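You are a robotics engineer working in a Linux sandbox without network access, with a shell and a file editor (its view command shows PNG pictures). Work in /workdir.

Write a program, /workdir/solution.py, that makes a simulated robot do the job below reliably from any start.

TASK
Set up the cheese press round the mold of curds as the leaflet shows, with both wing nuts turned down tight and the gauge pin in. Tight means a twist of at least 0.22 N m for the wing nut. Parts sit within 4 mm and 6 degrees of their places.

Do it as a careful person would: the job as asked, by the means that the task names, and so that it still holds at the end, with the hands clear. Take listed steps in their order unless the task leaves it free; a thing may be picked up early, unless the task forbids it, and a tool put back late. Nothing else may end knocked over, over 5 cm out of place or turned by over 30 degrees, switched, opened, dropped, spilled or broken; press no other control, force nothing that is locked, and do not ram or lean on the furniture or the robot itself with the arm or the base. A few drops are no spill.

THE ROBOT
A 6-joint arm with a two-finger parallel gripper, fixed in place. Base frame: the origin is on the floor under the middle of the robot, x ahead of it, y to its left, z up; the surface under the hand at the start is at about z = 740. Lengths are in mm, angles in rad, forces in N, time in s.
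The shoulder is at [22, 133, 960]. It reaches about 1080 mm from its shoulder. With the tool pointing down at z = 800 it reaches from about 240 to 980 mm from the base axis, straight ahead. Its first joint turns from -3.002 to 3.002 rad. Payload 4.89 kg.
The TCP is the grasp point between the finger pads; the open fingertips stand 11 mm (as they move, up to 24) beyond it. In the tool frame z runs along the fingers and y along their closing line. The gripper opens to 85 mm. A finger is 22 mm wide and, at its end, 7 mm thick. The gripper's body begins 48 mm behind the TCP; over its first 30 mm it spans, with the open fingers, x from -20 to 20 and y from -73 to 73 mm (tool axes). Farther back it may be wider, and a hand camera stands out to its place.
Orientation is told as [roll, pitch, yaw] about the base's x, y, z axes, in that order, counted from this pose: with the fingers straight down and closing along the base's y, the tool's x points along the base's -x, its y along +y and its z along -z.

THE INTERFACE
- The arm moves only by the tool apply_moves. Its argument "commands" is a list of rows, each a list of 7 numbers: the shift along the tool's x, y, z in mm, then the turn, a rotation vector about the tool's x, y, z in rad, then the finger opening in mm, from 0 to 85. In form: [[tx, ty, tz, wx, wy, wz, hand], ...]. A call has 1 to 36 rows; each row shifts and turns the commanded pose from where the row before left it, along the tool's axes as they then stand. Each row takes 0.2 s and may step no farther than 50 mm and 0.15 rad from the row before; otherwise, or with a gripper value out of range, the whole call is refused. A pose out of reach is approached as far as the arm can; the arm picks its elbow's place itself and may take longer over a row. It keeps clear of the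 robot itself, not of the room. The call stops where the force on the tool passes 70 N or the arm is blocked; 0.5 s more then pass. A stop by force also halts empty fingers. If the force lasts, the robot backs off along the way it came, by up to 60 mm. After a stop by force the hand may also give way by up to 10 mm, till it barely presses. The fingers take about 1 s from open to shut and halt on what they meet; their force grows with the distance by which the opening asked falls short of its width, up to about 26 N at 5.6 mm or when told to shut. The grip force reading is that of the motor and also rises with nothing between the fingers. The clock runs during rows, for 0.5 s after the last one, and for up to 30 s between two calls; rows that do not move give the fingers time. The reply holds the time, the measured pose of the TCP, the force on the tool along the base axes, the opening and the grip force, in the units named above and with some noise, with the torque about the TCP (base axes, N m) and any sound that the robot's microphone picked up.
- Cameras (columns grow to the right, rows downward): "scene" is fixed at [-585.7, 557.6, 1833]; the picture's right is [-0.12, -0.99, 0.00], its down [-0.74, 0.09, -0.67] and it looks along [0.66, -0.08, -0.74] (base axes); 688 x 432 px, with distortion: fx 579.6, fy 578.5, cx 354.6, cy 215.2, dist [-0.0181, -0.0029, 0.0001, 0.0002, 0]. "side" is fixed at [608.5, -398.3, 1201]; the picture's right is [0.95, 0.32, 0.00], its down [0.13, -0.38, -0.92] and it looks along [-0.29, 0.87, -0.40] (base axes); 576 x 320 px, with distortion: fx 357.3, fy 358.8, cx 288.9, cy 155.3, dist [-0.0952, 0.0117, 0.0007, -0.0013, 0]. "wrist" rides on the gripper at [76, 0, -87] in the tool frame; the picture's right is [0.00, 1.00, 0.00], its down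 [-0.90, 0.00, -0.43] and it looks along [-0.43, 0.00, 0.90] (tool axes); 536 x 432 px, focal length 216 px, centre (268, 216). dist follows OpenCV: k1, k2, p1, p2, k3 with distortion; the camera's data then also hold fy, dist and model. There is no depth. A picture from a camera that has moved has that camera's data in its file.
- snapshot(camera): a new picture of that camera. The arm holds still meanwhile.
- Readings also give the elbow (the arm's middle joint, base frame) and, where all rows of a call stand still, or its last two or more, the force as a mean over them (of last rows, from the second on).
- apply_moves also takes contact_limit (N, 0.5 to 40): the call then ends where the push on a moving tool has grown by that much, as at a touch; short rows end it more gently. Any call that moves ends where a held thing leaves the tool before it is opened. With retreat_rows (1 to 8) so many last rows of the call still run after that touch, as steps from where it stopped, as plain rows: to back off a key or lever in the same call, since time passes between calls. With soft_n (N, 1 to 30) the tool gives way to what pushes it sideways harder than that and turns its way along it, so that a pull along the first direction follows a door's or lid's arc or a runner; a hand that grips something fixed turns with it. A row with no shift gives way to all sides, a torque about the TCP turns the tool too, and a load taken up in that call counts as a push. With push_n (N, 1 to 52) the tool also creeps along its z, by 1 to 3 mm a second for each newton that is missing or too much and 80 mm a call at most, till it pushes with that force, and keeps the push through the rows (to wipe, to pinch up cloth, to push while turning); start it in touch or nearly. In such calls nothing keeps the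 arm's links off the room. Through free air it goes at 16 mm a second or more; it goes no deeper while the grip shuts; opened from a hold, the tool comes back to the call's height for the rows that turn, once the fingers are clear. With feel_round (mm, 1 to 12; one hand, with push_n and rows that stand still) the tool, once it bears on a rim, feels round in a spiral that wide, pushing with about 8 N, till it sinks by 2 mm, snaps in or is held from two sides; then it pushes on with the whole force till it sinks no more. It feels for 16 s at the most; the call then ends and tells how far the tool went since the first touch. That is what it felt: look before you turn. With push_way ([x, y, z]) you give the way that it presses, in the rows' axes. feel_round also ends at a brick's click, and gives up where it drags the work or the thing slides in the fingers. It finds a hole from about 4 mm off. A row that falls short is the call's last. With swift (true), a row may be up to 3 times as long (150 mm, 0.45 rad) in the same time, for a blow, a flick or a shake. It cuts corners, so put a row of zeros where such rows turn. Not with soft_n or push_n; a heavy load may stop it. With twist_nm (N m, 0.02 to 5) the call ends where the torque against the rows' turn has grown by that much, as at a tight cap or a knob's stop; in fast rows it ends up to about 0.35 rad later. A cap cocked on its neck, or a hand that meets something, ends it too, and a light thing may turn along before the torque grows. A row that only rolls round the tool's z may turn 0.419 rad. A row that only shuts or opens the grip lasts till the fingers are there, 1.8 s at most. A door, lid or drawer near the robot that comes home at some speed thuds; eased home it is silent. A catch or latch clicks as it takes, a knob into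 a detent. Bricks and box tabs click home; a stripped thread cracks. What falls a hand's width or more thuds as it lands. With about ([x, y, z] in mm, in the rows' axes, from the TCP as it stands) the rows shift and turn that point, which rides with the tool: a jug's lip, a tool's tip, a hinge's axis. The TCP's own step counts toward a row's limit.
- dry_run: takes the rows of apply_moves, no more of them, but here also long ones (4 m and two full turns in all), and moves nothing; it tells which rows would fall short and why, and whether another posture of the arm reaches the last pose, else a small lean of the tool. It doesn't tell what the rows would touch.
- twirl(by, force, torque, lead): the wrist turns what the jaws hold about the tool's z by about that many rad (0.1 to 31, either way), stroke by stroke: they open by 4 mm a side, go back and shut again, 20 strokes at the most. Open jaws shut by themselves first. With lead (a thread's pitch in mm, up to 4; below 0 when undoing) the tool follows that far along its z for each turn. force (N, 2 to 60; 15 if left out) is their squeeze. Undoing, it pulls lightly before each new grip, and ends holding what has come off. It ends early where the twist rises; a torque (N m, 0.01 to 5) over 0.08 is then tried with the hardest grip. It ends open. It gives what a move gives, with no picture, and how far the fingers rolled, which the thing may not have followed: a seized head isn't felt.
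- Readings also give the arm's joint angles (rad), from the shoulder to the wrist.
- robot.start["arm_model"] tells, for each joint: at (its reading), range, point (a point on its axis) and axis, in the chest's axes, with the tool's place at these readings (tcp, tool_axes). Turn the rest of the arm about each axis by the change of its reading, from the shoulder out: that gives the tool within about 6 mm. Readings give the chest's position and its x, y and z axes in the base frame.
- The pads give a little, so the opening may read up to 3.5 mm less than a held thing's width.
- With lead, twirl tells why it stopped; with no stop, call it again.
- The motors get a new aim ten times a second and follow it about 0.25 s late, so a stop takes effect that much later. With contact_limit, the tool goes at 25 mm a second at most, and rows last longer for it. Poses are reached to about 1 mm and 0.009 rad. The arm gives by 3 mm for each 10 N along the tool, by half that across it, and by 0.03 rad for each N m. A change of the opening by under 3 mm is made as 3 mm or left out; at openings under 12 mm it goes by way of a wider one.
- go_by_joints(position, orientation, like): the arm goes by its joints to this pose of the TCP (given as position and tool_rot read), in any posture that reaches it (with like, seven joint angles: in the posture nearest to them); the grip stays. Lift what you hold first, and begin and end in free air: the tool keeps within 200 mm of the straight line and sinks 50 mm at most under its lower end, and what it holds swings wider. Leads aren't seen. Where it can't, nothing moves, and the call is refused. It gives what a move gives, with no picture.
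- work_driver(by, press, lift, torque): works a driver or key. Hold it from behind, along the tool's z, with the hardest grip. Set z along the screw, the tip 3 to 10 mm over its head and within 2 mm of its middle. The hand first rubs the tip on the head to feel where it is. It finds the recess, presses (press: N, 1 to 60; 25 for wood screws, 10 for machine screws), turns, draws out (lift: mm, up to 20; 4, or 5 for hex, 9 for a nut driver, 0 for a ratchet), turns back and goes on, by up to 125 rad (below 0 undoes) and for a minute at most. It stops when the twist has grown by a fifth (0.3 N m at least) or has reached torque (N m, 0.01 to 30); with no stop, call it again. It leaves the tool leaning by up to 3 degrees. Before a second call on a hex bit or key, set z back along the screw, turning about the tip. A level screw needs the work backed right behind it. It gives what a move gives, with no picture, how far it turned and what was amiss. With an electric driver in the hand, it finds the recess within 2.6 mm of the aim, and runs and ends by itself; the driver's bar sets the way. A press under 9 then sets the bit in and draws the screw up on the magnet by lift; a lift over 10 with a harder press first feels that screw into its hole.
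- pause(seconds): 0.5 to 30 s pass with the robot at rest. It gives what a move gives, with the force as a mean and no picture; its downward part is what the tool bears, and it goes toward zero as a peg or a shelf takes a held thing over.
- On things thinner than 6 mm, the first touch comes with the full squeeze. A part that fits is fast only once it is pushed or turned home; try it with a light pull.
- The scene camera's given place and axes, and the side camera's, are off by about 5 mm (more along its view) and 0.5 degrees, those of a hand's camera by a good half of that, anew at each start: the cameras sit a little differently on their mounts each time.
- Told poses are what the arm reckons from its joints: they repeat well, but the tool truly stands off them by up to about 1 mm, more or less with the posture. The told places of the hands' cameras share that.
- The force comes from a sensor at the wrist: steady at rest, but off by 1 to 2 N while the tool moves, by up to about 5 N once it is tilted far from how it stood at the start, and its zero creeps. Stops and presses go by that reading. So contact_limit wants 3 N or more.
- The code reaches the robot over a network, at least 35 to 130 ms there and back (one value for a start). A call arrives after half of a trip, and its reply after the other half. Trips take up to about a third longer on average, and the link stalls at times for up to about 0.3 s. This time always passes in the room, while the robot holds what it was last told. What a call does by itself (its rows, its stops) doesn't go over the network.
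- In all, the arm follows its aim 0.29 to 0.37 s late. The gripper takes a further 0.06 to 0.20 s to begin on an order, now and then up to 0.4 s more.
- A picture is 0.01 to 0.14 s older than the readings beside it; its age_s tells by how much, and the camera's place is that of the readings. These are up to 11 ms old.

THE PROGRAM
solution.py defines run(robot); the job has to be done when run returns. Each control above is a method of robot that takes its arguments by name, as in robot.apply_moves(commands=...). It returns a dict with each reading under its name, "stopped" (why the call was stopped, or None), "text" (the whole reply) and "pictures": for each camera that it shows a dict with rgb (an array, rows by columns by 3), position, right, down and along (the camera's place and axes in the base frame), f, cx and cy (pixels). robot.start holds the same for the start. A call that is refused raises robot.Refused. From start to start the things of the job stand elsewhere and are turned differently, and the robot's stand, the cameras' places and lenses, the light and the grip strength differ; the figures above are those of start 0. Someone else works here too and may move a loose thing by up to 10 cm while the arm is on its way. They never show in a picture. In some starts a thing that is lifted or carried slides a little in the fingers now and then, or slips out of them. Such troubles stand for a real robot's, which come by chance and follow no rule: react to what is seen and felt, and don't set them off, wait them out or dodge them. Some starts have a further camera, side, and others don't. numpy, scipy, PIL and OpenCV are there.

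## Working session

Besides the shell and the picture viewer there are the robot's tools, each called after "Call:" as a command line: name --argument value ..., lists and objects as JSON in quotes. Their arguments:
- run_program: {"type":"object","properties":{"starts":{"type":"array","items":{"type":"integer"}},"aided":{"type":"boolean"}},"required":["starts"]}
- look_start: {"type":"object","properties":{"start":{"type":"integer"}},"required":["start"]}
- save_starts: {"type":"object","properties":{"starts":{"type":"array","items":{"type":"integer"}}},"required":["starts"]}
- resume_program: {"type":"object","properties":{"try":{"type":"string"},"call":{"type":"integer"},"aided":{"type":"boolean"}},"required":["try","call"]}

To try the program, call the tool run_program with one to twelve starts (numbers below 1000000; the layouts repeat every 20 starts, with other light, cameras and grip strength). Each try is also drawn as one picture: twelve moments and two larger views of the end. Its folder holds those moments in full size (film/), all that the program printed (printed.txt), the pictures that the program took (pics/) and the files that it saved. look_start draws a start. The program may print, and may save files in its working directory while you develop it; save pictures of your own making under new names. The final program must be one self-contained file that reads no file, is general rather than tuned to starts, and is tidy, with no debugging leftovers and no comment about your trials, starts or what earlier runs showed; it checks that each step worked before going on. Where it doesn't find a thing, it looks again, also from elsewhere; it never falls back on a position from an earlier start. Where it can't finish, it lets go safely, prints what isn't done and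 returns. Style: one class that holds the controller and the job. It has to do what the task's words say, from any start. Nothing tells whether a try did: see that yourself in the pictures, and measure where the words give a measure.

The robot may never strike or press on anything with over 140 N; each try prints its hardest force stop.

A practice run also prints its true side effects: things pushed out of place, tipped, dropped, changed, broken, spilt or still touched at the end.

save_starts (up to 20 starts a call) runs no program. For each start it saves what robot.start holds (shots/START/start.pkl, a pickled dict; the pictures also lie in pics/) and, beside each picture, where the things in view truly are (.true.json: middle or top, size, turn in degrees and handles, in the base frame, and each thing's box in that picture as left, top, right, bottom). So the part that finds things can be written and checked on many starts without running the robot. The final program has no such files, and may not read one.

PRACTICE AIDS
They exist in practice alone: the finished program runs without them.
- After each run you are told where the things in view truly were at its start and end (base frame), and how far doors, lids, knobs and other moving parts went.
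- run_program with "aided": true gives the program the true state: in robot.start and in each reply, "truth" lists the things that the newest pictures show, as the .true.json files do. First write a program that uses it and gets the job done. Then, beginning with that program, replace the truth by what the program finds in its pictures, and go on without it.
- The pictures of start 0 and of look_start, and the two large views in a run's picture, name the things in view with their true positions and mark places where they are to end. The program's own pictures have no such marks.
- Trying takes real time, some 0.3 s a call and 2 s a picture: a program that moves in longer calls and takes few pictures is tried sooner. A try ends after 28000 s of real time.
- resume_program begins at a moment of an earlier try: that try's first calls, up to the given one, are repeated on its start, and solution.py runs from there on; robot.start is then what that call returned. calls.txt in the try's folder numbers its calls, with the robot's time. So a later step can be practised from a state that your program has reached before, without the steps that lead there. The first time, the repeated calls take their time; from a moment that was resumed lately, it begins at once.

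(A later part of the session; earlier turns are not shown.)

Call:
run_program --starts '[42,66,77,23]' --aided true

```text
start 42: the program ran to its end; ended at 1589 s after 809 calls; force stops 0; side effects: none; picture: runs/029_start42/film.png
truly, at the start (base frame, mm): cheese press base middle [573.0, 582.0, 853.0], turned 133.0 degrees; whey dish middle [407.0, 760.0, 763.0], turned -45.0 degrees; curd mold middle [265.0, 803.0, 784.0], turned -45.0 degrees; follower disc middle [293.0, 654.0, 766.0], turned -45.0 degrees; pusher block middle [180.0, 679.0, 771.0], turned -32.0 degrees; press bar middle [374.0, 491.0, 760.0], turned -18.0 degrees; top bar middle [803.0, 421.0, 758.0], turned -45.0 degrees; spring seat middle [626.0, 173.0, 744.0], turned 2.0 degrees; press spring middle [781.0, 365.0, 768.0], turned -108.0 degrees; brass collar middle [780.0, 274.0, 756.0], turned -148.0 degrees; spring seat middle [589.0, 308.0, 756.0], turned -69.0 degrees; press spring middle [542.0, 292.0, 768.0], turned 157.0 degrees; brass collar middle [621.0, 233.0, 756.0], turned 60.0 degrees; gauge pin middle [707.0, 205.0, 792.0], turned -45.0 degrees; wing nut middle [663.0, 304.0, 760.0], turned 31.0 degrees; wing nut middle [694.0, 446.0, 760.0], turned -142.0 degrees
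truly, at the end (base frame, mm): cheese press base middle [574.0, 582.0, 853.0], turned 133.0 degrees; whey dish middle [574.0, 581.0, 790.0], turned -117.0 degrees; curd mold middle [574.0, 580.0, 815.0], turned -46.0 degrees; follower disc middle [575.0, 580.0, 837.0], turned -47.0 degrees; pusher block middle [575.0, 579.0, 851.0], turned -21.0 degrees; press bar middle [574.0, 581.0, 877.0], turned -47.0 degrees; top bar middle [573.0, 582.0, 931.0], turned -47.0 degrees; spring seat middle [639.0, 512.0, 890.0], turned 0.0 degrees; press spring middle [638.0, 512.0, 910.0], turned -90.0 degrees; brass collar middle [509.0, 651.0, 940.0], turned -76.0 degrees; spring seat middle [510.0, 651.0, 888.0], turned -59.0 degrees; press spring middle [510.0, 651.0, 908.0], turned -105.0 degrees; brass collar middle [638.0, 512.0, 942.0], turned 57.0 degrees; gauge pin middle [707.0, 205.0, 792.0], turned -45.0 degrees; wing nut middle [638.0, 512.0, 958.0], turned 114.0 degrees; wing nut middle [509.0, 652.0, 954.0], turned -109.0 degrees
CUT OFF at pin
real 7376 s, cpu 210 s, setbacks ['the spring is not in its place', 'the nut is nowhere to be seen']

start 66: the program ran to its end; ended at 1814 s after 848 calls; force stops 0; side effects: none; picture: runs/029_start66/film.png
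truly, at the start (base frame, mm): cheese press base middle [431.0, 530.0, 853.0], turned -45.0 degrees; whey dish middle [301.0, 725.0, 763.0], turned -45.0 degrees; curd mold middle [159.0, 767.0, 784.0], turned -45.0 degrees; follower disc middle [155.0, 562.0, 766.0], turned 155.0 degrees; pusher block middle [66.0, 637.0, 771.0], turned -40.0 degrees; press bar middle [308.0, 442.0, 760.0], turned -49.0 degrees; top bar middle [697.0, 385.0, 758.0], turned -45.0 degrees; spring seat middle [580.0, 272.0, 756.0], turned 5.0 degrees; press spring middle [673.0, 141.0, 749.0], turned 44.0 degrees; brass collar middle [476.0, 165.0, 744.0], turned 173.0 degrees; spring seat middle [749.0, 234.0, 744.0], turned -63.0 degrees; press spring middle [649.0, 297.0, 768.0], turned -19.0 degrees; brass collar middle [423.0, 255.0, 751.0], turned -15.0 degrees; gauge pin middle [601.0, 170.0, 792.0], turned -45.0 degrees; wing nut middle [640.0, 221.0, 760.0], turned -127.0 degrees; wing nut middle [601.0, 113.0, 760.0], turned -58.0 degrees
truly, at the end (base frame, mm): cheese press base middle [433.0, 532.0, 853.0], turned -45.0 degrees; whey dish middle [433.0, 533.0, 790.0], turned -125.0 degrees; curd mold middle [434.0, 532.0, 815.0], turned -52.0 degrees; follower disc middle [434.0, 533.0, 837.0], turned 136.0 degrees; pusher block middle [433.0, 533.0, 851.0], turned -76.0 degrees; press bar middle [433.0, 532.0, 878.0], turned -46.0 degrees; top bar middle [697.0, 386.0, 758.0], turned -45.0 degrees; spring seat middle [366.0, 600.0, 890.0], turned 11.0 degrees; press spring middle [367.0, 601.0, 940.0], turned 165.0 degrees; brass collar middle [476.0, 165.0, 744.0], turned 173.0 degrees; spring seat middle [499.0, 464.0, 890.0], turned -14.0 degrees; press spring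 middle [499.0, 464.0, 910.0], turned -15.0 degrees; brass collar middle [423.0, 254.0, 751.0], turned -12.0 degrees; gauge pin middle [601.0, 170.0, 792.0], turned -45.0 degrees; wing nut middle [642.0, 223.0, 760.0], turned -127.0 degrees; wing nut middle [600.0, 115.0, 761.0], turned -58.0 degrees
CUT OFF at spring
real 6505 s, cpu 373 s, setbacks ['stopped in row 5: the held thing left the tool; the commande', "the press bar doesn't go in", 'the spring is not in its place', 'no free way for the arm', 'the spring is nowhere to be seen', 'the spring is nowhere to be seen', 'the spring is nowhere to be seen']

start 77: the program ran to its end; ended at 1431 s after 730 calls; force stops 0; side effects: none; picture: runs/029_start77/film.png
truly, at the start (base frame, mm): cheese press base middle [414.0, 583.0, 853.0], turned -46.0 degrees; whey dish middle [265.0, 760.0, 763.0], turned -45.0 degrees; curd mold middle [154.0, 871.0, 784.0], turned -129.0 degrees; follower disc middle [160.0, 624.0, 766.0], turned 145.0 degrees; pusher block middle [-28.0, 690.0, 766.0], turned -92.0 degrees; press bar middle [327.0, 425.0, 760.0], turned 134.0 degrees; top bar middle [661.0, 421.0, 758.0], turned -45.0 degrees; spring seat middle [525.0, 235.0, 756.0], turned 105.0 degrees; press spring middle [409.0, 241.0, 749.0], turned 134.0 degrees; brass collar middle [638.0, 262.0, 756.0], turned 170.0 degrees; spring seat middle [396.0, 277.0, 753.0], turned -43.0 degrees; press spring middle [559.0, 416.0, 768.0], turned 138.0 degrees; brass collar middle [438.0, 332.0, 756.0], turned -171.0 degrees; gauge pin middle [566.0, 205.0, 792.0], turned -45.0 degrees; wing nut middle [714.0, 273.0, 750.0], turned 69.0 degrees; wing nut middle [456.0, 216.0, 750.0], turned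 118.0 degrees
truly, at the end (base frame, mm): cheese press base middle [414.0, 584.0, 853.0], turned -46.0 degrees; whey dish middle [414.0, 583.0, 790.0], turned -47.0 degrees; curd mold middle [414.0, 584.0, 815.0], turned -132.0 degrees; follower disc middle [413.0, 584.0, 837.0], turned 147.0 degrees; pusher block middle [412.0, 585.0, 850.0], turned -26.0 degrees; press bar middle [414.0, 584.0, 877.0], turned 134.0 degrees; top bar middle [415.0, 584.0, 931.0], turned -46.0 degrees; spring seat middle [480.0, 516.0, 888.0], turned 108.0 degrees; press spring middle [348.0, 652.0, 911.0], turned 104.0 degrees; brass collar middle [348.0, 651.0, 943.0], turned -149.0 degrees; spring seat middle [347.0, 652.0, 891.0], turned -63.0 degrees; press spring middle [480.0, 516.0, 908.0], turned 161.0 degrees; brass collar middle [481.0, 516.0, 939.0], turned -164.0 degrees; gauge pin middle [566.0, 205.0, 792.0], turned -45.0 degrees; wing nut middle [347.0, 652.0, 958.0], turned 152.0 degrees; wing nut middle [480.0, 516.0, 954.0], turned 163.0 degrees
CUT OFF at pin
real 6346 s, cpu 157 s, setbacks ['the pusher is no longer where it was', 'stopped in row 10: the held thing left the tool; the command']

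start 23: the program ran to its end; ended at 1804 s after 800 calls; force stops 0; side effects: none; picture: runs/029_start23/film.png
truly, at the start (base frame, mm): cheese press base middle [431.0, 601.0, 853.0], turned -45.0 degrees; whey dish middle [301.0, 795.0, 763.0], turned -45.0 degrees; curd mold middle [159.0, 838.0, 784.0], turned -45.0 degrees; follower disc middle [123.0, 615.0, 764.0], turned -55.0 degrees; pusher block middle [215.0, 684.0, 771.0], turned -34.0 degrees; press bar middle [325.0, 495.0, 760.0], turned -45.0 degrees; top bar middle [697.0, 456.0, 758.0], turned -45.0 degrees; spring seat middle [675.0, 273.0, 756.0], turned -72.0 degrees; press spring middle [641.0, 451.0, 768.0], turned -60.0 degrees; brass collar middle [643.0, 165.0, 744.0], turned -133.0 degrees; spring seat middle [422.0, 264.0, 744.0], turned -75.0 degrees; press spring middle [576.0, 486.0, 768.0], turned 93.0 degrees; brass collar middle [679.0, 209.0, 744.0], turned -56.0 degrees; gauge pin middle [601.0, 240.0, 792.0], turned -45.0 degrees; wing nut middle [438.0, 324.0, 760.0], turned -14.0 degrees; wing nut middle [516.0, 332.0, 760.0], turned -132.0 degrees
truly, at the end (base frame, mm): cheese press base middle [431.0, 601.0, 853.0], turned -45.0 degrees; whey dish middle [432.0, 601.0, 790.0], turned -108.0 degrees; curd mold middle [432.0, 601.0, 815.0], turned -59.0 degrees; follower disc middle [432.0, 601.0, 837.0], turned -57.0 degrees; pusher block middle [431.0, 602.0, 851.0], turned -27.0 degrees; press bar middle [431.0, 601.0, 878.0], turned -45.0 degrees; top bar middle [697.0, 456.0, 758.0], turned -45.0 degrees; spring seat middle [364.0, 669.0, 890.0], turned -11.0 degrees; press spring middle [499.0, 534.0, 910.0], turned -43.0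 degrees; brass collar middle [643.0, 165.0, 744.0], turned -133.0 degrees; spring seat middle [499.0, 534.0, 890.0], turned -86.0 degrees; press spring middle [576.0, 486.0, 768.0], turned 93.0 degrees; brass collar middle [679.0, 209.0, 744.0], turned -56.0 degrees; gauge pin middle [601.0, 240.0, 792.0], turned -45.0 degrees; wing nut middle [439.0, 323.0, 761.0], turned -14.0 degrees; wing nut middle [517.0, 333.0, 761.0], turned -132.0 degrees
CUT OFF at spring
real 6199 s, cpu 490 s, setbacks ['the spring is nowhere to be seen', 'the spring is nowhere to be seen', 'the spring is nowhere to be seen', 'the spring is nowhere to be seen', 'the spring is nowhere to be seen', 'the spring is nowhere to be seen']
```

```bash
cd /workdir; wc -l src/*.py; ls
```

```text
  205 src/1_geometry.py
  154 src/2_parts.py
  339 src/3_vision.py
   62 src/4_arm.py
  232 src/5_control.py
  211 src/6_search.py
  331 src/7_hands.py
  114 src/8_job.py
 1648 total
__pycache__
build.py
cal.py
ck
collect.py
core.py
dev.py
devlib.py
geo.py
mock.py
mont.py
o1.py
o10.py
o11.py
o12.py
o13.py
o14.py
o15.py
o16.py
o17.py
o18.py
o2.py
o3.py
o4.py
o5.py
o6.py
o7.py
o8.py
o9.py
off.py
ortho.py
pics
runs
rv.py
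shots
show.sh
solution.py
src
start0
sub.py
sv.sh
t1.py
t2.py
t3.py
t4.py
t5.py
t6.py
t7.py
t8.py
tdev.py
tool_list.py
viz.py
```

```bash
cd /workdir; cat src/8_job.py
```

```text
    # ------------------------------------------------------------------------ tightening

    def stroke(self, nut):
        """Pinches a nut's hub and turns it by half a turn, or till it is tight.

        Near its seat it goes slowly, as there the pads slip on the hub and then drive the wings.
        """
        zero, first = self.reading["torque"][2], self.joints()[5]
        last = min(first + np.pi, self.arm.limits[5, 1] - 0.15)
        stiff = nut.stiff or nut.turned + last - first > RUN + 0.2
        self.opening, twist, creep = HUB - 8, 0.0, 0
        if not stiff:
            stiff = bool(self.roll(last - first, PITCH, twist_nm=0.15 if nut.turned < RUN / 2 else 0.4))
        while stiff and twist < TIGHT and self.joints()[5] < last - 0.03 and self.holding():
            if creep:
                self.roll(0.02)
                creep -= 1
            elif self.roll(min(0.8, last - self.joints()[5]), PITCH, 0.025, twist_nm=max(0.15, 0.4 - twist)):
                creep = 6
            twist = self.reading["torque"][2] - zero
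        cocked = twist >= TIGHT and nut.turned < RUN / 2
        if cocked:
            self.roll(max(-1.5, -2.9 - self.joints()[5]))
        angle = self.joints()[5] - first
        nut.turned, nut.stiff, nut.tight = nut.turned + angle, twist > 0.1, twist >= TIGHT and not cocked
        nut.pose = nudged(nut.pose, np.r_[0, 0, -PITCH * angle / (2 * np.pi), 0, 0, -angle])
        nut.pose[2, 3] = max(nut.pose[2, 3], self.base.pose[2, 3] + ROD_TOP)
        if cocked:
            raise Setback("the nut jams on its thread")

    def turn_down(self, nut):
        """Turns a nut down by six half turns at most, so that the other one can keep up with it."""
        place = nut.pose[:3, 3] + (fingertip(HUB) + 13) * Z
        tools = [pose(place, tool_axes(heading(side * nut.pose[:3, 0]))) for side in (1, -1)]
        tool = min(tools, key=lambda tool: np.inf if self.posture(tool) is None else self.posture(tool)[5])
        self.opening = 48.0
        self.travel(tool)
        self.align(tool)
        if self.feel(-18 * Z, 3.0, 5.0):
            raise Setback("something is in the way of the fingers")
        for left in range(5, -1, -1):
            self.stroke(nut)
            there, self.opening = self.holding(), 48.0
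            if nut.tight or not there or not left or self.joints()[5] < 0.15:
                break
            self.roll(-np.pi)
        self.set_fingers(48)
        self.shift(30 * Z)
        if not there and not self.follow_base() or nut.turned > 1.6 * RUN and not nut.tight:
            nut.step = None
            raise Setback("the nut hasn't taken hold on its rod")

    # ------------------------------------------------------------------------ the job

    def recover(self):
        """Frees the hand after a setback."""
        tool = self.tool()
        if self.held and self.holding():
            self.shift(10 * Z, 5.0)
            return self.lay_aside()
        if self.held:
            place = carry(tool, self.grip[:3, 3])
            place[2] = self.floor(place[None])[0]
            self.held.pose = pose(place) @ RESTING[self.held.kind][0]
            self.held = self.grip = None
        self.set_fingers(max(self.opening, self.reading["grip_width"] + 6))
        self.feel(-30 * tool[:3, 2], 5.0, 10.0)

    def steps_left(self):
        done = [thing.step for thing in self.things]
        return [step for step in STEPS if step not in done]

    def advance(self):
        """Does the next thing that is due."""
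        step, loose = self.steps_left()[0], [nut for nut in self.known("nut") if not nut.tight]
        if self.mat is None:
            self.find_base()
            self.survey(self.calibrate_camera())
        elif step.kind == "pin" and loose:
            self.turn_down(min(loose, key=lambda nut: nut.turned))
        else:
            self.install(step)

    def give_up(self, reason):
        """Lets go safely and tells what isn't done."""
        with suppress(Setback, self.robot.Refused):
            self.recover()
        if self.held:
            self.feel(-400 * Z, 3.0, 5.0)
            self.let_go()
        left = [step.kind for step in self.steps_left()]
        print(f"Not finished, as {reason}. Not in place: {', '.join(left)}."
              + " The wing nuts are not tight." * (sum(nut.tight for nut in self.known("nut")) < 2))

    def work(self):
        """Goes through the leaflet; after a setback the step is tried anew."""
        setbacks, troubled = Counter(), False
        while self.steps_left():
            stage = len(self.steps_left())
            try:
                if troubled:
                    self.recover()
                self.advance()
                troubled = False
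            except (Setback, self.robot.Refused) as setback:
                setbacks[stage], troubled = setbacks[stage] + 1, True
                if setbacks[stage] > 7:
                    self.give_up(setback)
                    break
        self.shift(max(0, self.table + 380 - self.tool()[2, 3]) * Z)


def run(robot):
    CheesePress(robot).work()
```

```bash
cd /workdir; cat src/1_geometry.py src/2_parts.py
```

```text
"""Sets up a cheese press round a mold of curds, step by step as its leaflet shows.

Every part is known by its shape and found by fitting that shape to the edges in the hand
camera's pictures. Lengths are in mm, angles in rad, and poses are 4 x 4 matrices.
"""
from collections import Counter
from contextlib import suppress
from functools import lru_cache
from itertools import islice, product
from types import SimpleNamespace

import cv2
import numpy as np
from scipy.spatial import cKDTree
from scipy.spatial.transform import Rotation

X, Y, Z = np.eye(3)
DOWN = np.diag([-1.0, 1.0, -1.0])       # the tool's axes at zero roll, pitch and yaw


# ---------------------------------------------------------------------------- geometry

def unit(vector):
    vector = np.asarray(vector, float)
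    return vector / (np.sqrt(np.einsum("...i,...i", vector, vector))[..., None] + 1e-12)


def turn(vector):
    """The rotation matrix of a rotation vector."""
    return cv2.Rodrigues(np.asarray(vector, float))[0]


def rotvec(matrix):
    return Rotation.from_matrix(matrix[:3, :3]).as_rotvec()


def pose(place=(0, 0, 0), axes=np.eye(3)):
    matrix = np.eye(4)
    matrix[:3, :3], matrix[:3, 3] = axes, place
    return matrix


def inverse(frame):
    return pose(-frame[:3, :3].T @ frame[:3, 3], frame[:3, :3].T)


def carry(frame, points):
    """Points given in a frame, in that frame's parent."""
    return np.asarray(points, float) @ frame[:3, :3].T + frame[:3, 3]


def shifted(frame, by):
    return pose(frame[:3, 3] + by, frame[:3, :3])


def heading(vector):
    return np.arctan2(vector[1], vector[0])


def bearing(angle):
    """The level direction at this angle from x."""
    return np.array([np.cos(angle), np.sin(angle), 0.0])


def angle_between(a, b):
    return np.arccos(np.clip(unit(a) @ unit(b), -1, 1))


def swing(a, b):
    """The smallest rotation that takes direction a to direction b."""
    axis = np.cross(a, b)
    if np.linalg.norm(axis) < 1e-9:
        axis = np.cross(a, unit([0.6, 0.7, 0.1]))
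    return turn(unit(axis) * angle_between(a, b))


def flat_distance(a, b):
    return np.hypot(a[0] - b[0], a[1] - b[1])


def facing_away(frame):
    """A level pose, turned round if need be so that its y points away from the robot."""
    return frame @ pose(axes=turn(np.pi * (frame[:2, 1] @ frame[:2, 3] < 0) * Z))


def levelled(frame):
    """The nearest pose whose z is upright or upside down."""
    return pose(frame[:3, 3], swing(frame[:3, 2], np.copysign(1, frame[2, 2]) * Z) @ frame[:3, :3])


def tube(inner, outer, low, high, x=0.0):
    """An upright tube, or with inner = 0 a cylinder."""
    return SimpleNamespace(inner=inner, outer=outer, low=low, high=high, x=x, planes=None,
                           middle=np.array([x, 0, (low + high) / 2]), radius=np.hypot(outer, (high - low) / 2))


def prism(polygon, low, high, axes=np.eye(3)):
    """A convex polygon (corners anticlockwise) drawn out along the third of the axes."""
    corners = np.array(polygon, float)
    sides = np.roll(corners, -1, axis=0) - corners
    normals = unit(np.c_[sides[:, 1], -sides[:, 0], np.zeros(len(sides))])
    reach = np.r_[(normals[:, :2] * corners).sum(1), high, -low]
    return SimpleNamespace(corners=corners, low=low, high=high, axes=axes, reach=reach[:, None],
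                           planes=np.r_[normals, [Z, -Z]] @ axes.T, middle=axes @ (*corners.mean(0), (low + high) / 2),
                           radius=np.hypot(np.linalg.norm(corners - corners.mean(0), axis=1).max(), (high - low) / 2))


def box(x, y, z, chamfer=0.0):
    (x0, x1), (y0, y1), c = sorted(x), sorted(y), chamfer
    corners = [(x0 + c, y0), (x1 - c, y0), (x1, y0 + c), (x1, y1 - c),
               (x1 - c, y1), (x0 + c, y1), (x0, y1 - c), (x0, y0 + c)]
    return prism(corners if c else corners[::2], *sorted(z))


def pierced(solid, points, sight, skin=0.25):
    """Which of the lines from the points along their sights pass through a solid; both are 3 x n."""
    if solid.planes is not None:
        rate = solid.planes @ sight
        cut = (solid.reach - skin - solid.planes @ points) / rate
        return np.where(rate < 0, cut, 0).max(0) < np.where(rate > 0, cut, 1).min(0)
    ends = ((np.array([[solid.low + skin], [solid.high - skin]]) - points[2]) / sight[2]).clip(0, 1)
    enter, leave, start, step = ends.min(0), ends.max(0), points[:2] - solid.middle[:2, None], sight[:2]
    nearest = (-(start * step).sum(0) / (step * step).sum(0)).clip(enter, leave)
    near, a, b = (np.hypot(*(start + t * step)) for t in (nearest, enter, leave))
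    return (enter < leave) & (near < solid.outer - skin) & (np.maximum(a, b) > solid.inner + skin)


def hidden(blockers, points, eye):
    """Which of the points are hidden from the eye by blockers, each of them (solids, pose)."""
    rays, covered = unit(points - eye), np.zeros(len(points), bool)
    for solids, frame in blockers:
        own_eye = (eye - frame[:3, 3]) @ frame[:3, :3]
        for solid in solids:
            way = frame[:3, :3] @ (solid.middle - own_eye)
            room = way @ way - solid.radius ** 2
            near = np.flatnonzero(~covered & (rays @ way > (np.sqrt(room) if room > 0 else -np.inf)))
            if len(near):
                ends = frame[:3, :3].T @ (points[near] - frame[:3, 3]).T
                covered[near] = pierced(solid, ends, own_eye[:, None] - ends + 1e-9)
    return covered


def distance_to(solids, points):
    """About how far each point lies outside the solids; below zero inside them."""
    nearest = np.full(len(points), np.inf)
    for solid in solids:
        if solid.planes is None:
            radius = np.hypot(points[:, 0] - solid.x, points[:, 1])
            gaps = [radius - solid.outer, solid.inner - radius if solid.inner else -radius - 99,
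                    points[:, 2] - solid.high, solid.low - points[:, 2]]
        else:
            gaps = solid.planes @ points.T - solid.reach
        nearest = np.minimum(nearest, np.max(gaps, axis=0))
    return nearest


def circle(radius, z, step, x=0.0):
    """Points on a level circle, each followed by its tangent."""
    angles = np.linspace(0, 2 * np.pi, max(12, int(2 * np.pi * radius / step)), endpoint=False)
    c, s, zero = np.cos(angles), np.sin(angles), np.zeros(len(angles))
    return np.c_[x + radius * c, radius * s, z + zero, -s, c, zero]


def line(a, b, step):
    """Points on a straight edge, each followed by its tangent."""
    a, b = np.asarray(a, float), np.asarray(b, float)
    count = max(1, round(np.linalg.norm(b - a) / step))
    along = (np.arange(count)[:, None] + 0.5) / count
    return np.c_[a + along * (b - a), np.tile(unit(b - a), (count, 1))]


def rims(solid, step, levels=None):
    """The edges round a solid's two end faces, or round its cuts at other levels."""
    levels = (solid.low, solid.high) if levels is None else levels
    if solid.planes is None:
        return np.vstack([circle(r, z, step, solid.x)
                          for r in (solid.inner, solid.outer) if r for z in levels])
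    return np.vstack([line(solid.axes @ (*a, z), solid.axes @ (*b, z), step) for z in levels
                      for a, b in zip(solid.corners, np.roll(solid.corners, -1, axis=0))])


def skin_points(solids, step):
    """Points spread over the solids' sides and tops."""
    points = []
    for solid in solids:
        levels = np.linspace(solid.low, solid.high, 2 + int((solid.high - solid.low) / step))
        points.append(rims(solid, step, levels)[:, :3])
        if solid.planes is not None or not solid.inner:
            rim = rims(solid, 2 * step, [solid.high])[:, :3]
            middle = rim.mean(0)
            rings = np.linalg.norm(rim - middle, axis=1).min() // (2 * step) + 1
            points += [middle + (rim - middle) * k / rings for k in np.arange(rings)]
    return np.vstack(points)


def shape(solids, step, marks=(), edges=None):
    """A part: its solids, and the edges that show on it, with round marks (radius, z, x)."""
    edges = [rims(solid, step) for solid in solids] if edges is None else edges
    edges = np.vstack(edges + [circle(r, z, min(step, 2.0) if r < 10 else step, x) for r, z, x in marks])
    edges = edges[distance_to(solids, edges[:, :3]) > -0.2]
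    skin = skin_points(solids, 5.0)
    return SimpleNamespace(solids=solids, edges=edges, step=step, skin=skin,
                           radius=np.linalg.norm(skin, axis=1).max())


# ---------------------------------------------------------------------------- the parts and the hand

ROD_X, ROD_TOP, BOARD = 95.0, 176.0, 26.0     # the base's origin is the middle of its top face
MAT = 12.0                                    # the mat's thickness
PITCH, HUB = 1.25, 16.6                       # of a nut's thread, and the width of its hub
RUN = 5 * 2 * np.pi                           # about how far a nut turns from its rod's tip to its seat
TIGHT = 0.5                                   # N m; leaves a margin over the 0.22 that is asked for

STEPS = [   # part, its place along the base, its height over the board, how far it is lowered in, its guide
    SimpleNamespace(kind=kind, x=x, height=height, drop=drop, guide=guide)
    for kind, places, height, drop, guide in [
        ("dish", [0], 11.7, 3, "base"),
        ("mold", [0], 37, 3, "dish"),
        ("follower", [0], 58.7, 25, "mold"),
        ("pusher", [0], 73, 19, "follower"),
        ("press bar", [0], 100, 84, "rod"),
        ("seat", [ROD_X, -ROD_X], 112, 68, "rod"),
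        ("spring", [ROD_X, -ROD_X], 132, 60, "rod"),
        ("top bar", [0], 154, 28, "rod"),
        ("collar", [ROD_X, -ROD_X], 164, 16, "rod"),
        ("nut", [ROD_X, -ROD_X], 182.5, 4, "rod"),
        ("pin", [0], 180, 52, "top bar")]
    for x in places]


def wing(side):
    corners = [(7.5, -7.7), (17, -4.5), (21, 3), (19.7, 9.8), (15.7, 10.3), (7.5, 1.0)]
    return prism(corners, -1.5, 1.5, np.c_[side * X, Z, -side * Y])


PARTS = {
    "base": shape([box((-130, 130), (-75, 75), (-BOARD, 0), 9), tube(66.3, 71.7, 0, 3)]
                  + [tube(0, 4, 0, ROD_TOP - 1, x) for x in (-ROD_X, ROD_X)], 5.0,
                  [(r, z, x) for x in (-ROD_X, ROD_X) for r, z in ((8, 2), (3, ROD_TOP))]),
    "dish": shape([tube(62, 65, -11, 11), tube(0, 63, -11, -8), tube(46, 49, -9, -5)], 4.0),
    "mold": shape([tube(42, 45, -32.5, 32.5), tube(0, 42, -32.5, 7)], 3.0),
    "follower": shape([tube(0, 40.8, -14.5, -6.5), tube(0, 12.5, -6.5, 14)], 2.5),
    "pusher": shape([tube(0, 27, -18, 18.5)], 2.5),
    "press bar": shape([box((-115, 115), (-17, 17), (-8, 8))], 4.0, [(4.6, 8, x) for x in (-ROD_X, ROD_X)]),
    "seat": shape([tube(4.8, 12.7, -3.2, 3.2)], 1.5),
    "spring": shape([tube(6.2, 8.5, -15, 15)], 1.5, [(8.5, z, 0) for z in range(-12, 13, 3)]),
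    "top bar": shape([box((-115, 115), (-14, 14), (-6, 6))], 4.0, [(4.6, 6, -ROD_X), (5.5, 6, 0), (4.6, 6, ROD_X)]),
    "collar": shape([tube(4.8, 10.6, -3.3, 3.3)], 1.5),
    "nut": shape([tube(4, 8.3, -10.5, 1.5), wing(1), wing(-1)], 1.5),
    "pin": shape([tube(0, 4.2, -73, -5), tube(0, 9, -5, 5.5)], 2.0, [(7.3, 7, 0)]),
    "stand": shape([tube(5.5, 16.5, -7, 7)], 2.0),
    "rod": shape([tube(0, 4, -60, -1)], 1.5, [(3, 0, 0)]),
    "mat": shape([box((-420, 420), (-160, 160), (-MAT, 0), 12)], 12.0),
    "leaflet": shape([box((-250, 250), (0, 6), (0, 300))], 20.0),
}


def fingertip(opening):
    """How far the fingertips stand beyond the TCP at this opening."""
    return np.sqrt(57.1 ** 2 - (opening / 2 - 5) ** 2) - 32.2


@lru_cache(maxsize=None)
def hand(opening):
    """The solids of the hand in the tool frame, and points on those that may come near a top."""
    tip, half = fingertip(opening), opening / 2
    solids = [box((38, 99), (-14, 14), (-124, -82)), box((-54, -28), (-16, 16), (-117, -80)),
              tube(0, 40, -200, -97), box((-20, 20), (-43, 43), (-98, -48))]
    for side in (1, -1):
        solids += [box((-11, 11), (side * half, side * (half + 7)), (tip - 38, tip)),
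                   box((-8, 8), (side * (half + 5), side * (half + 14)), (tip - 38, tip - 9)),
                   box((-19, 19), (side * half, side * (half + 33)), (-50, tip - 36)),
                   box((-19, 19), (side * 10, side * max(66, half + 33)), (-92, -48))]
    return SimpleNamespace(solids=solids, skin=np.vstack([rims(solid, 3.0) for solid in solids])[:, :3])


def open_pads():
    """The open finger pads, with the edges of them that the hand camera sees."""
    solids, edges = [], []
    for side in (1, -1):
        near, far, back, tip = side * 42.65, side * 49.3, -26.2, 10.3
        solids.append(box((-11, 11), (near, far), (back, tip)))
        path = [(-11, near, -12), (-11, near, tip), (11, near, tip), (11, far, tip),
                (11, far, back), (11, near, back), (11, near, tip)]
        edges += [line(a, b, 1.3) for a, b in zip(path, path[1:])]
    return shape(solids, 1.3, edges=edges)


def pinch(centre, closing, approach, width, depth, least=0.3, direct=True):
    """A way to take a part: the fingertips go so deep, and at least so deep, past the middle of the contacts.

    Only a direct pinch leaves the part free to be put in its place.
    """
    return SimpleNamespace(frame=pose(centre, np.c_[np.cross(closing, approach), closing, approach]),
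                           width=width, depth=depth, least=least, direct=direct)


def across(z, width, depth):
    """The pinches across a round part."""
    return [pinch(z * Z, way, -Z, width, depth) for way in ROUND]


def endways(z, width, approach):
    """The pinches of a part's two ends."""
    return [pinch(z * Z, side * Z, approach, width, 6, -3, False) for side in (1, -1)]


PADS = open_pads()
ROUND = [bearing(angle) for angle in np.radians(np.arange(0, 360, 15))]
PINCHES = {
    "dish": [pinch(63.5 * side * way + 4 * Z, way, -Z, 4, 6) for way in ROUND for side in (1, -1)],
    "mold": [pinch(43.5 * side * way + 22 * Z, way, -Z, 4, 10) for way in ROUND for side in (1, -1)],
    "follower": across(5, 25, 8),
    "pusher": across(10, 54, 8),
    "press bar": [pinch(x * X, side * Y, -Z, 34, 6) for x in (0, 12, -12, 24, -24) for side in (1, -1)],
    "seat": across(0, 25.6, 6) + endways(0, 8, X),
    "spring": across(4, 17, 7) + endways(0, 32, X),
    "top bar": [pinch(x * X, side * Y, -Z, 28, 5) for x in (0, 12, -12, 24, -24) for side in (1, -1)],
    "collar": across(0, 21.6, 6) + endways(0, 8, X),
    "nut": ([pinch(3.5 * Z, side * X, -Z, 42, 6) for side in (1, -1)] + endways(-2.5, 15, Y)
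            + [pinch(-4.5 * Z, side * Y, -Z, HUB, 5, -1, False) for side in (1, -1)]),
    "pin": across(0, 18, 6),
}
LARGE = ("dish", "mold", "follower", "press bar", "top bar", "pusher")
SMALL = ("seat", "spring", "collar", "nut", "pin")
BARS = ("press bar", "top bar")
REVERSIBLE = ("seat", "spring", "collar")


def make_thing(kind, frame):
    """A part at a pose. Once it is in place it gets its step; the rest is a nut's progress."""
    return SimpleNamespace(kind=kind, part=PARTS[kind], pose=frame, step=None, turned=0.0, stiff=False, tight=False)


def resting(height, tilt=0, step=360, span=360, rolls=(0,)):
    """Poses of a part whose middle is so high over a top, with its axis tilted by so many degrees."""
    return [pose(height * Z, turn(yaw * Z) @ turn(np.radians(tilt) * X) @ turn(np.radians(roll) * Z))
            for yaw in np.radians(np.arange(0, span, step)) for roll in rolls]


RESTING = {     # how each part may lie about; the first pose is the upright one
    "mat": resting(MAT),
    "base": resting(BOARD),
    "dish": resting(11),
    "mold": resting(32.5),
    "follower": resting(14.5) + resting(12, 14, 45),
    "pusher": resting(19) + resting(15, 21, 45),
    "press bar": resting(8),
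    "top bar": resting(6),
    "pin": resting(73) + resting(9, 86, 6),
    "seat": resting(4) + resting(12.5, 48, 30) + resting(13, 90, 22.5, 180),
    "collar": resting(4) + resting(11, 48, 30) + resting(11, 90, 22.5, 180),
    "spring": resting(16) + resting(14, 68, 30),
    "nut": (resting(10.5, 0, 15, 180) + resting(8.5, 90, 15, rolls=(0, 18, -18)) + resting(9.5, 90, 30, rolls=(40, -40))
            + resting(10, 140, 20) + resting(10.5, 180, 15, 180)),
}
TELLTALE = {"mat": 0, "base": 1, "dish": 11, "mold": 32.5, "follower": -6.5, "pusher": 18.5,
            "press bar": 8, "top bar": 6, "pin": 6}       # the level of the edges that give a part away
```

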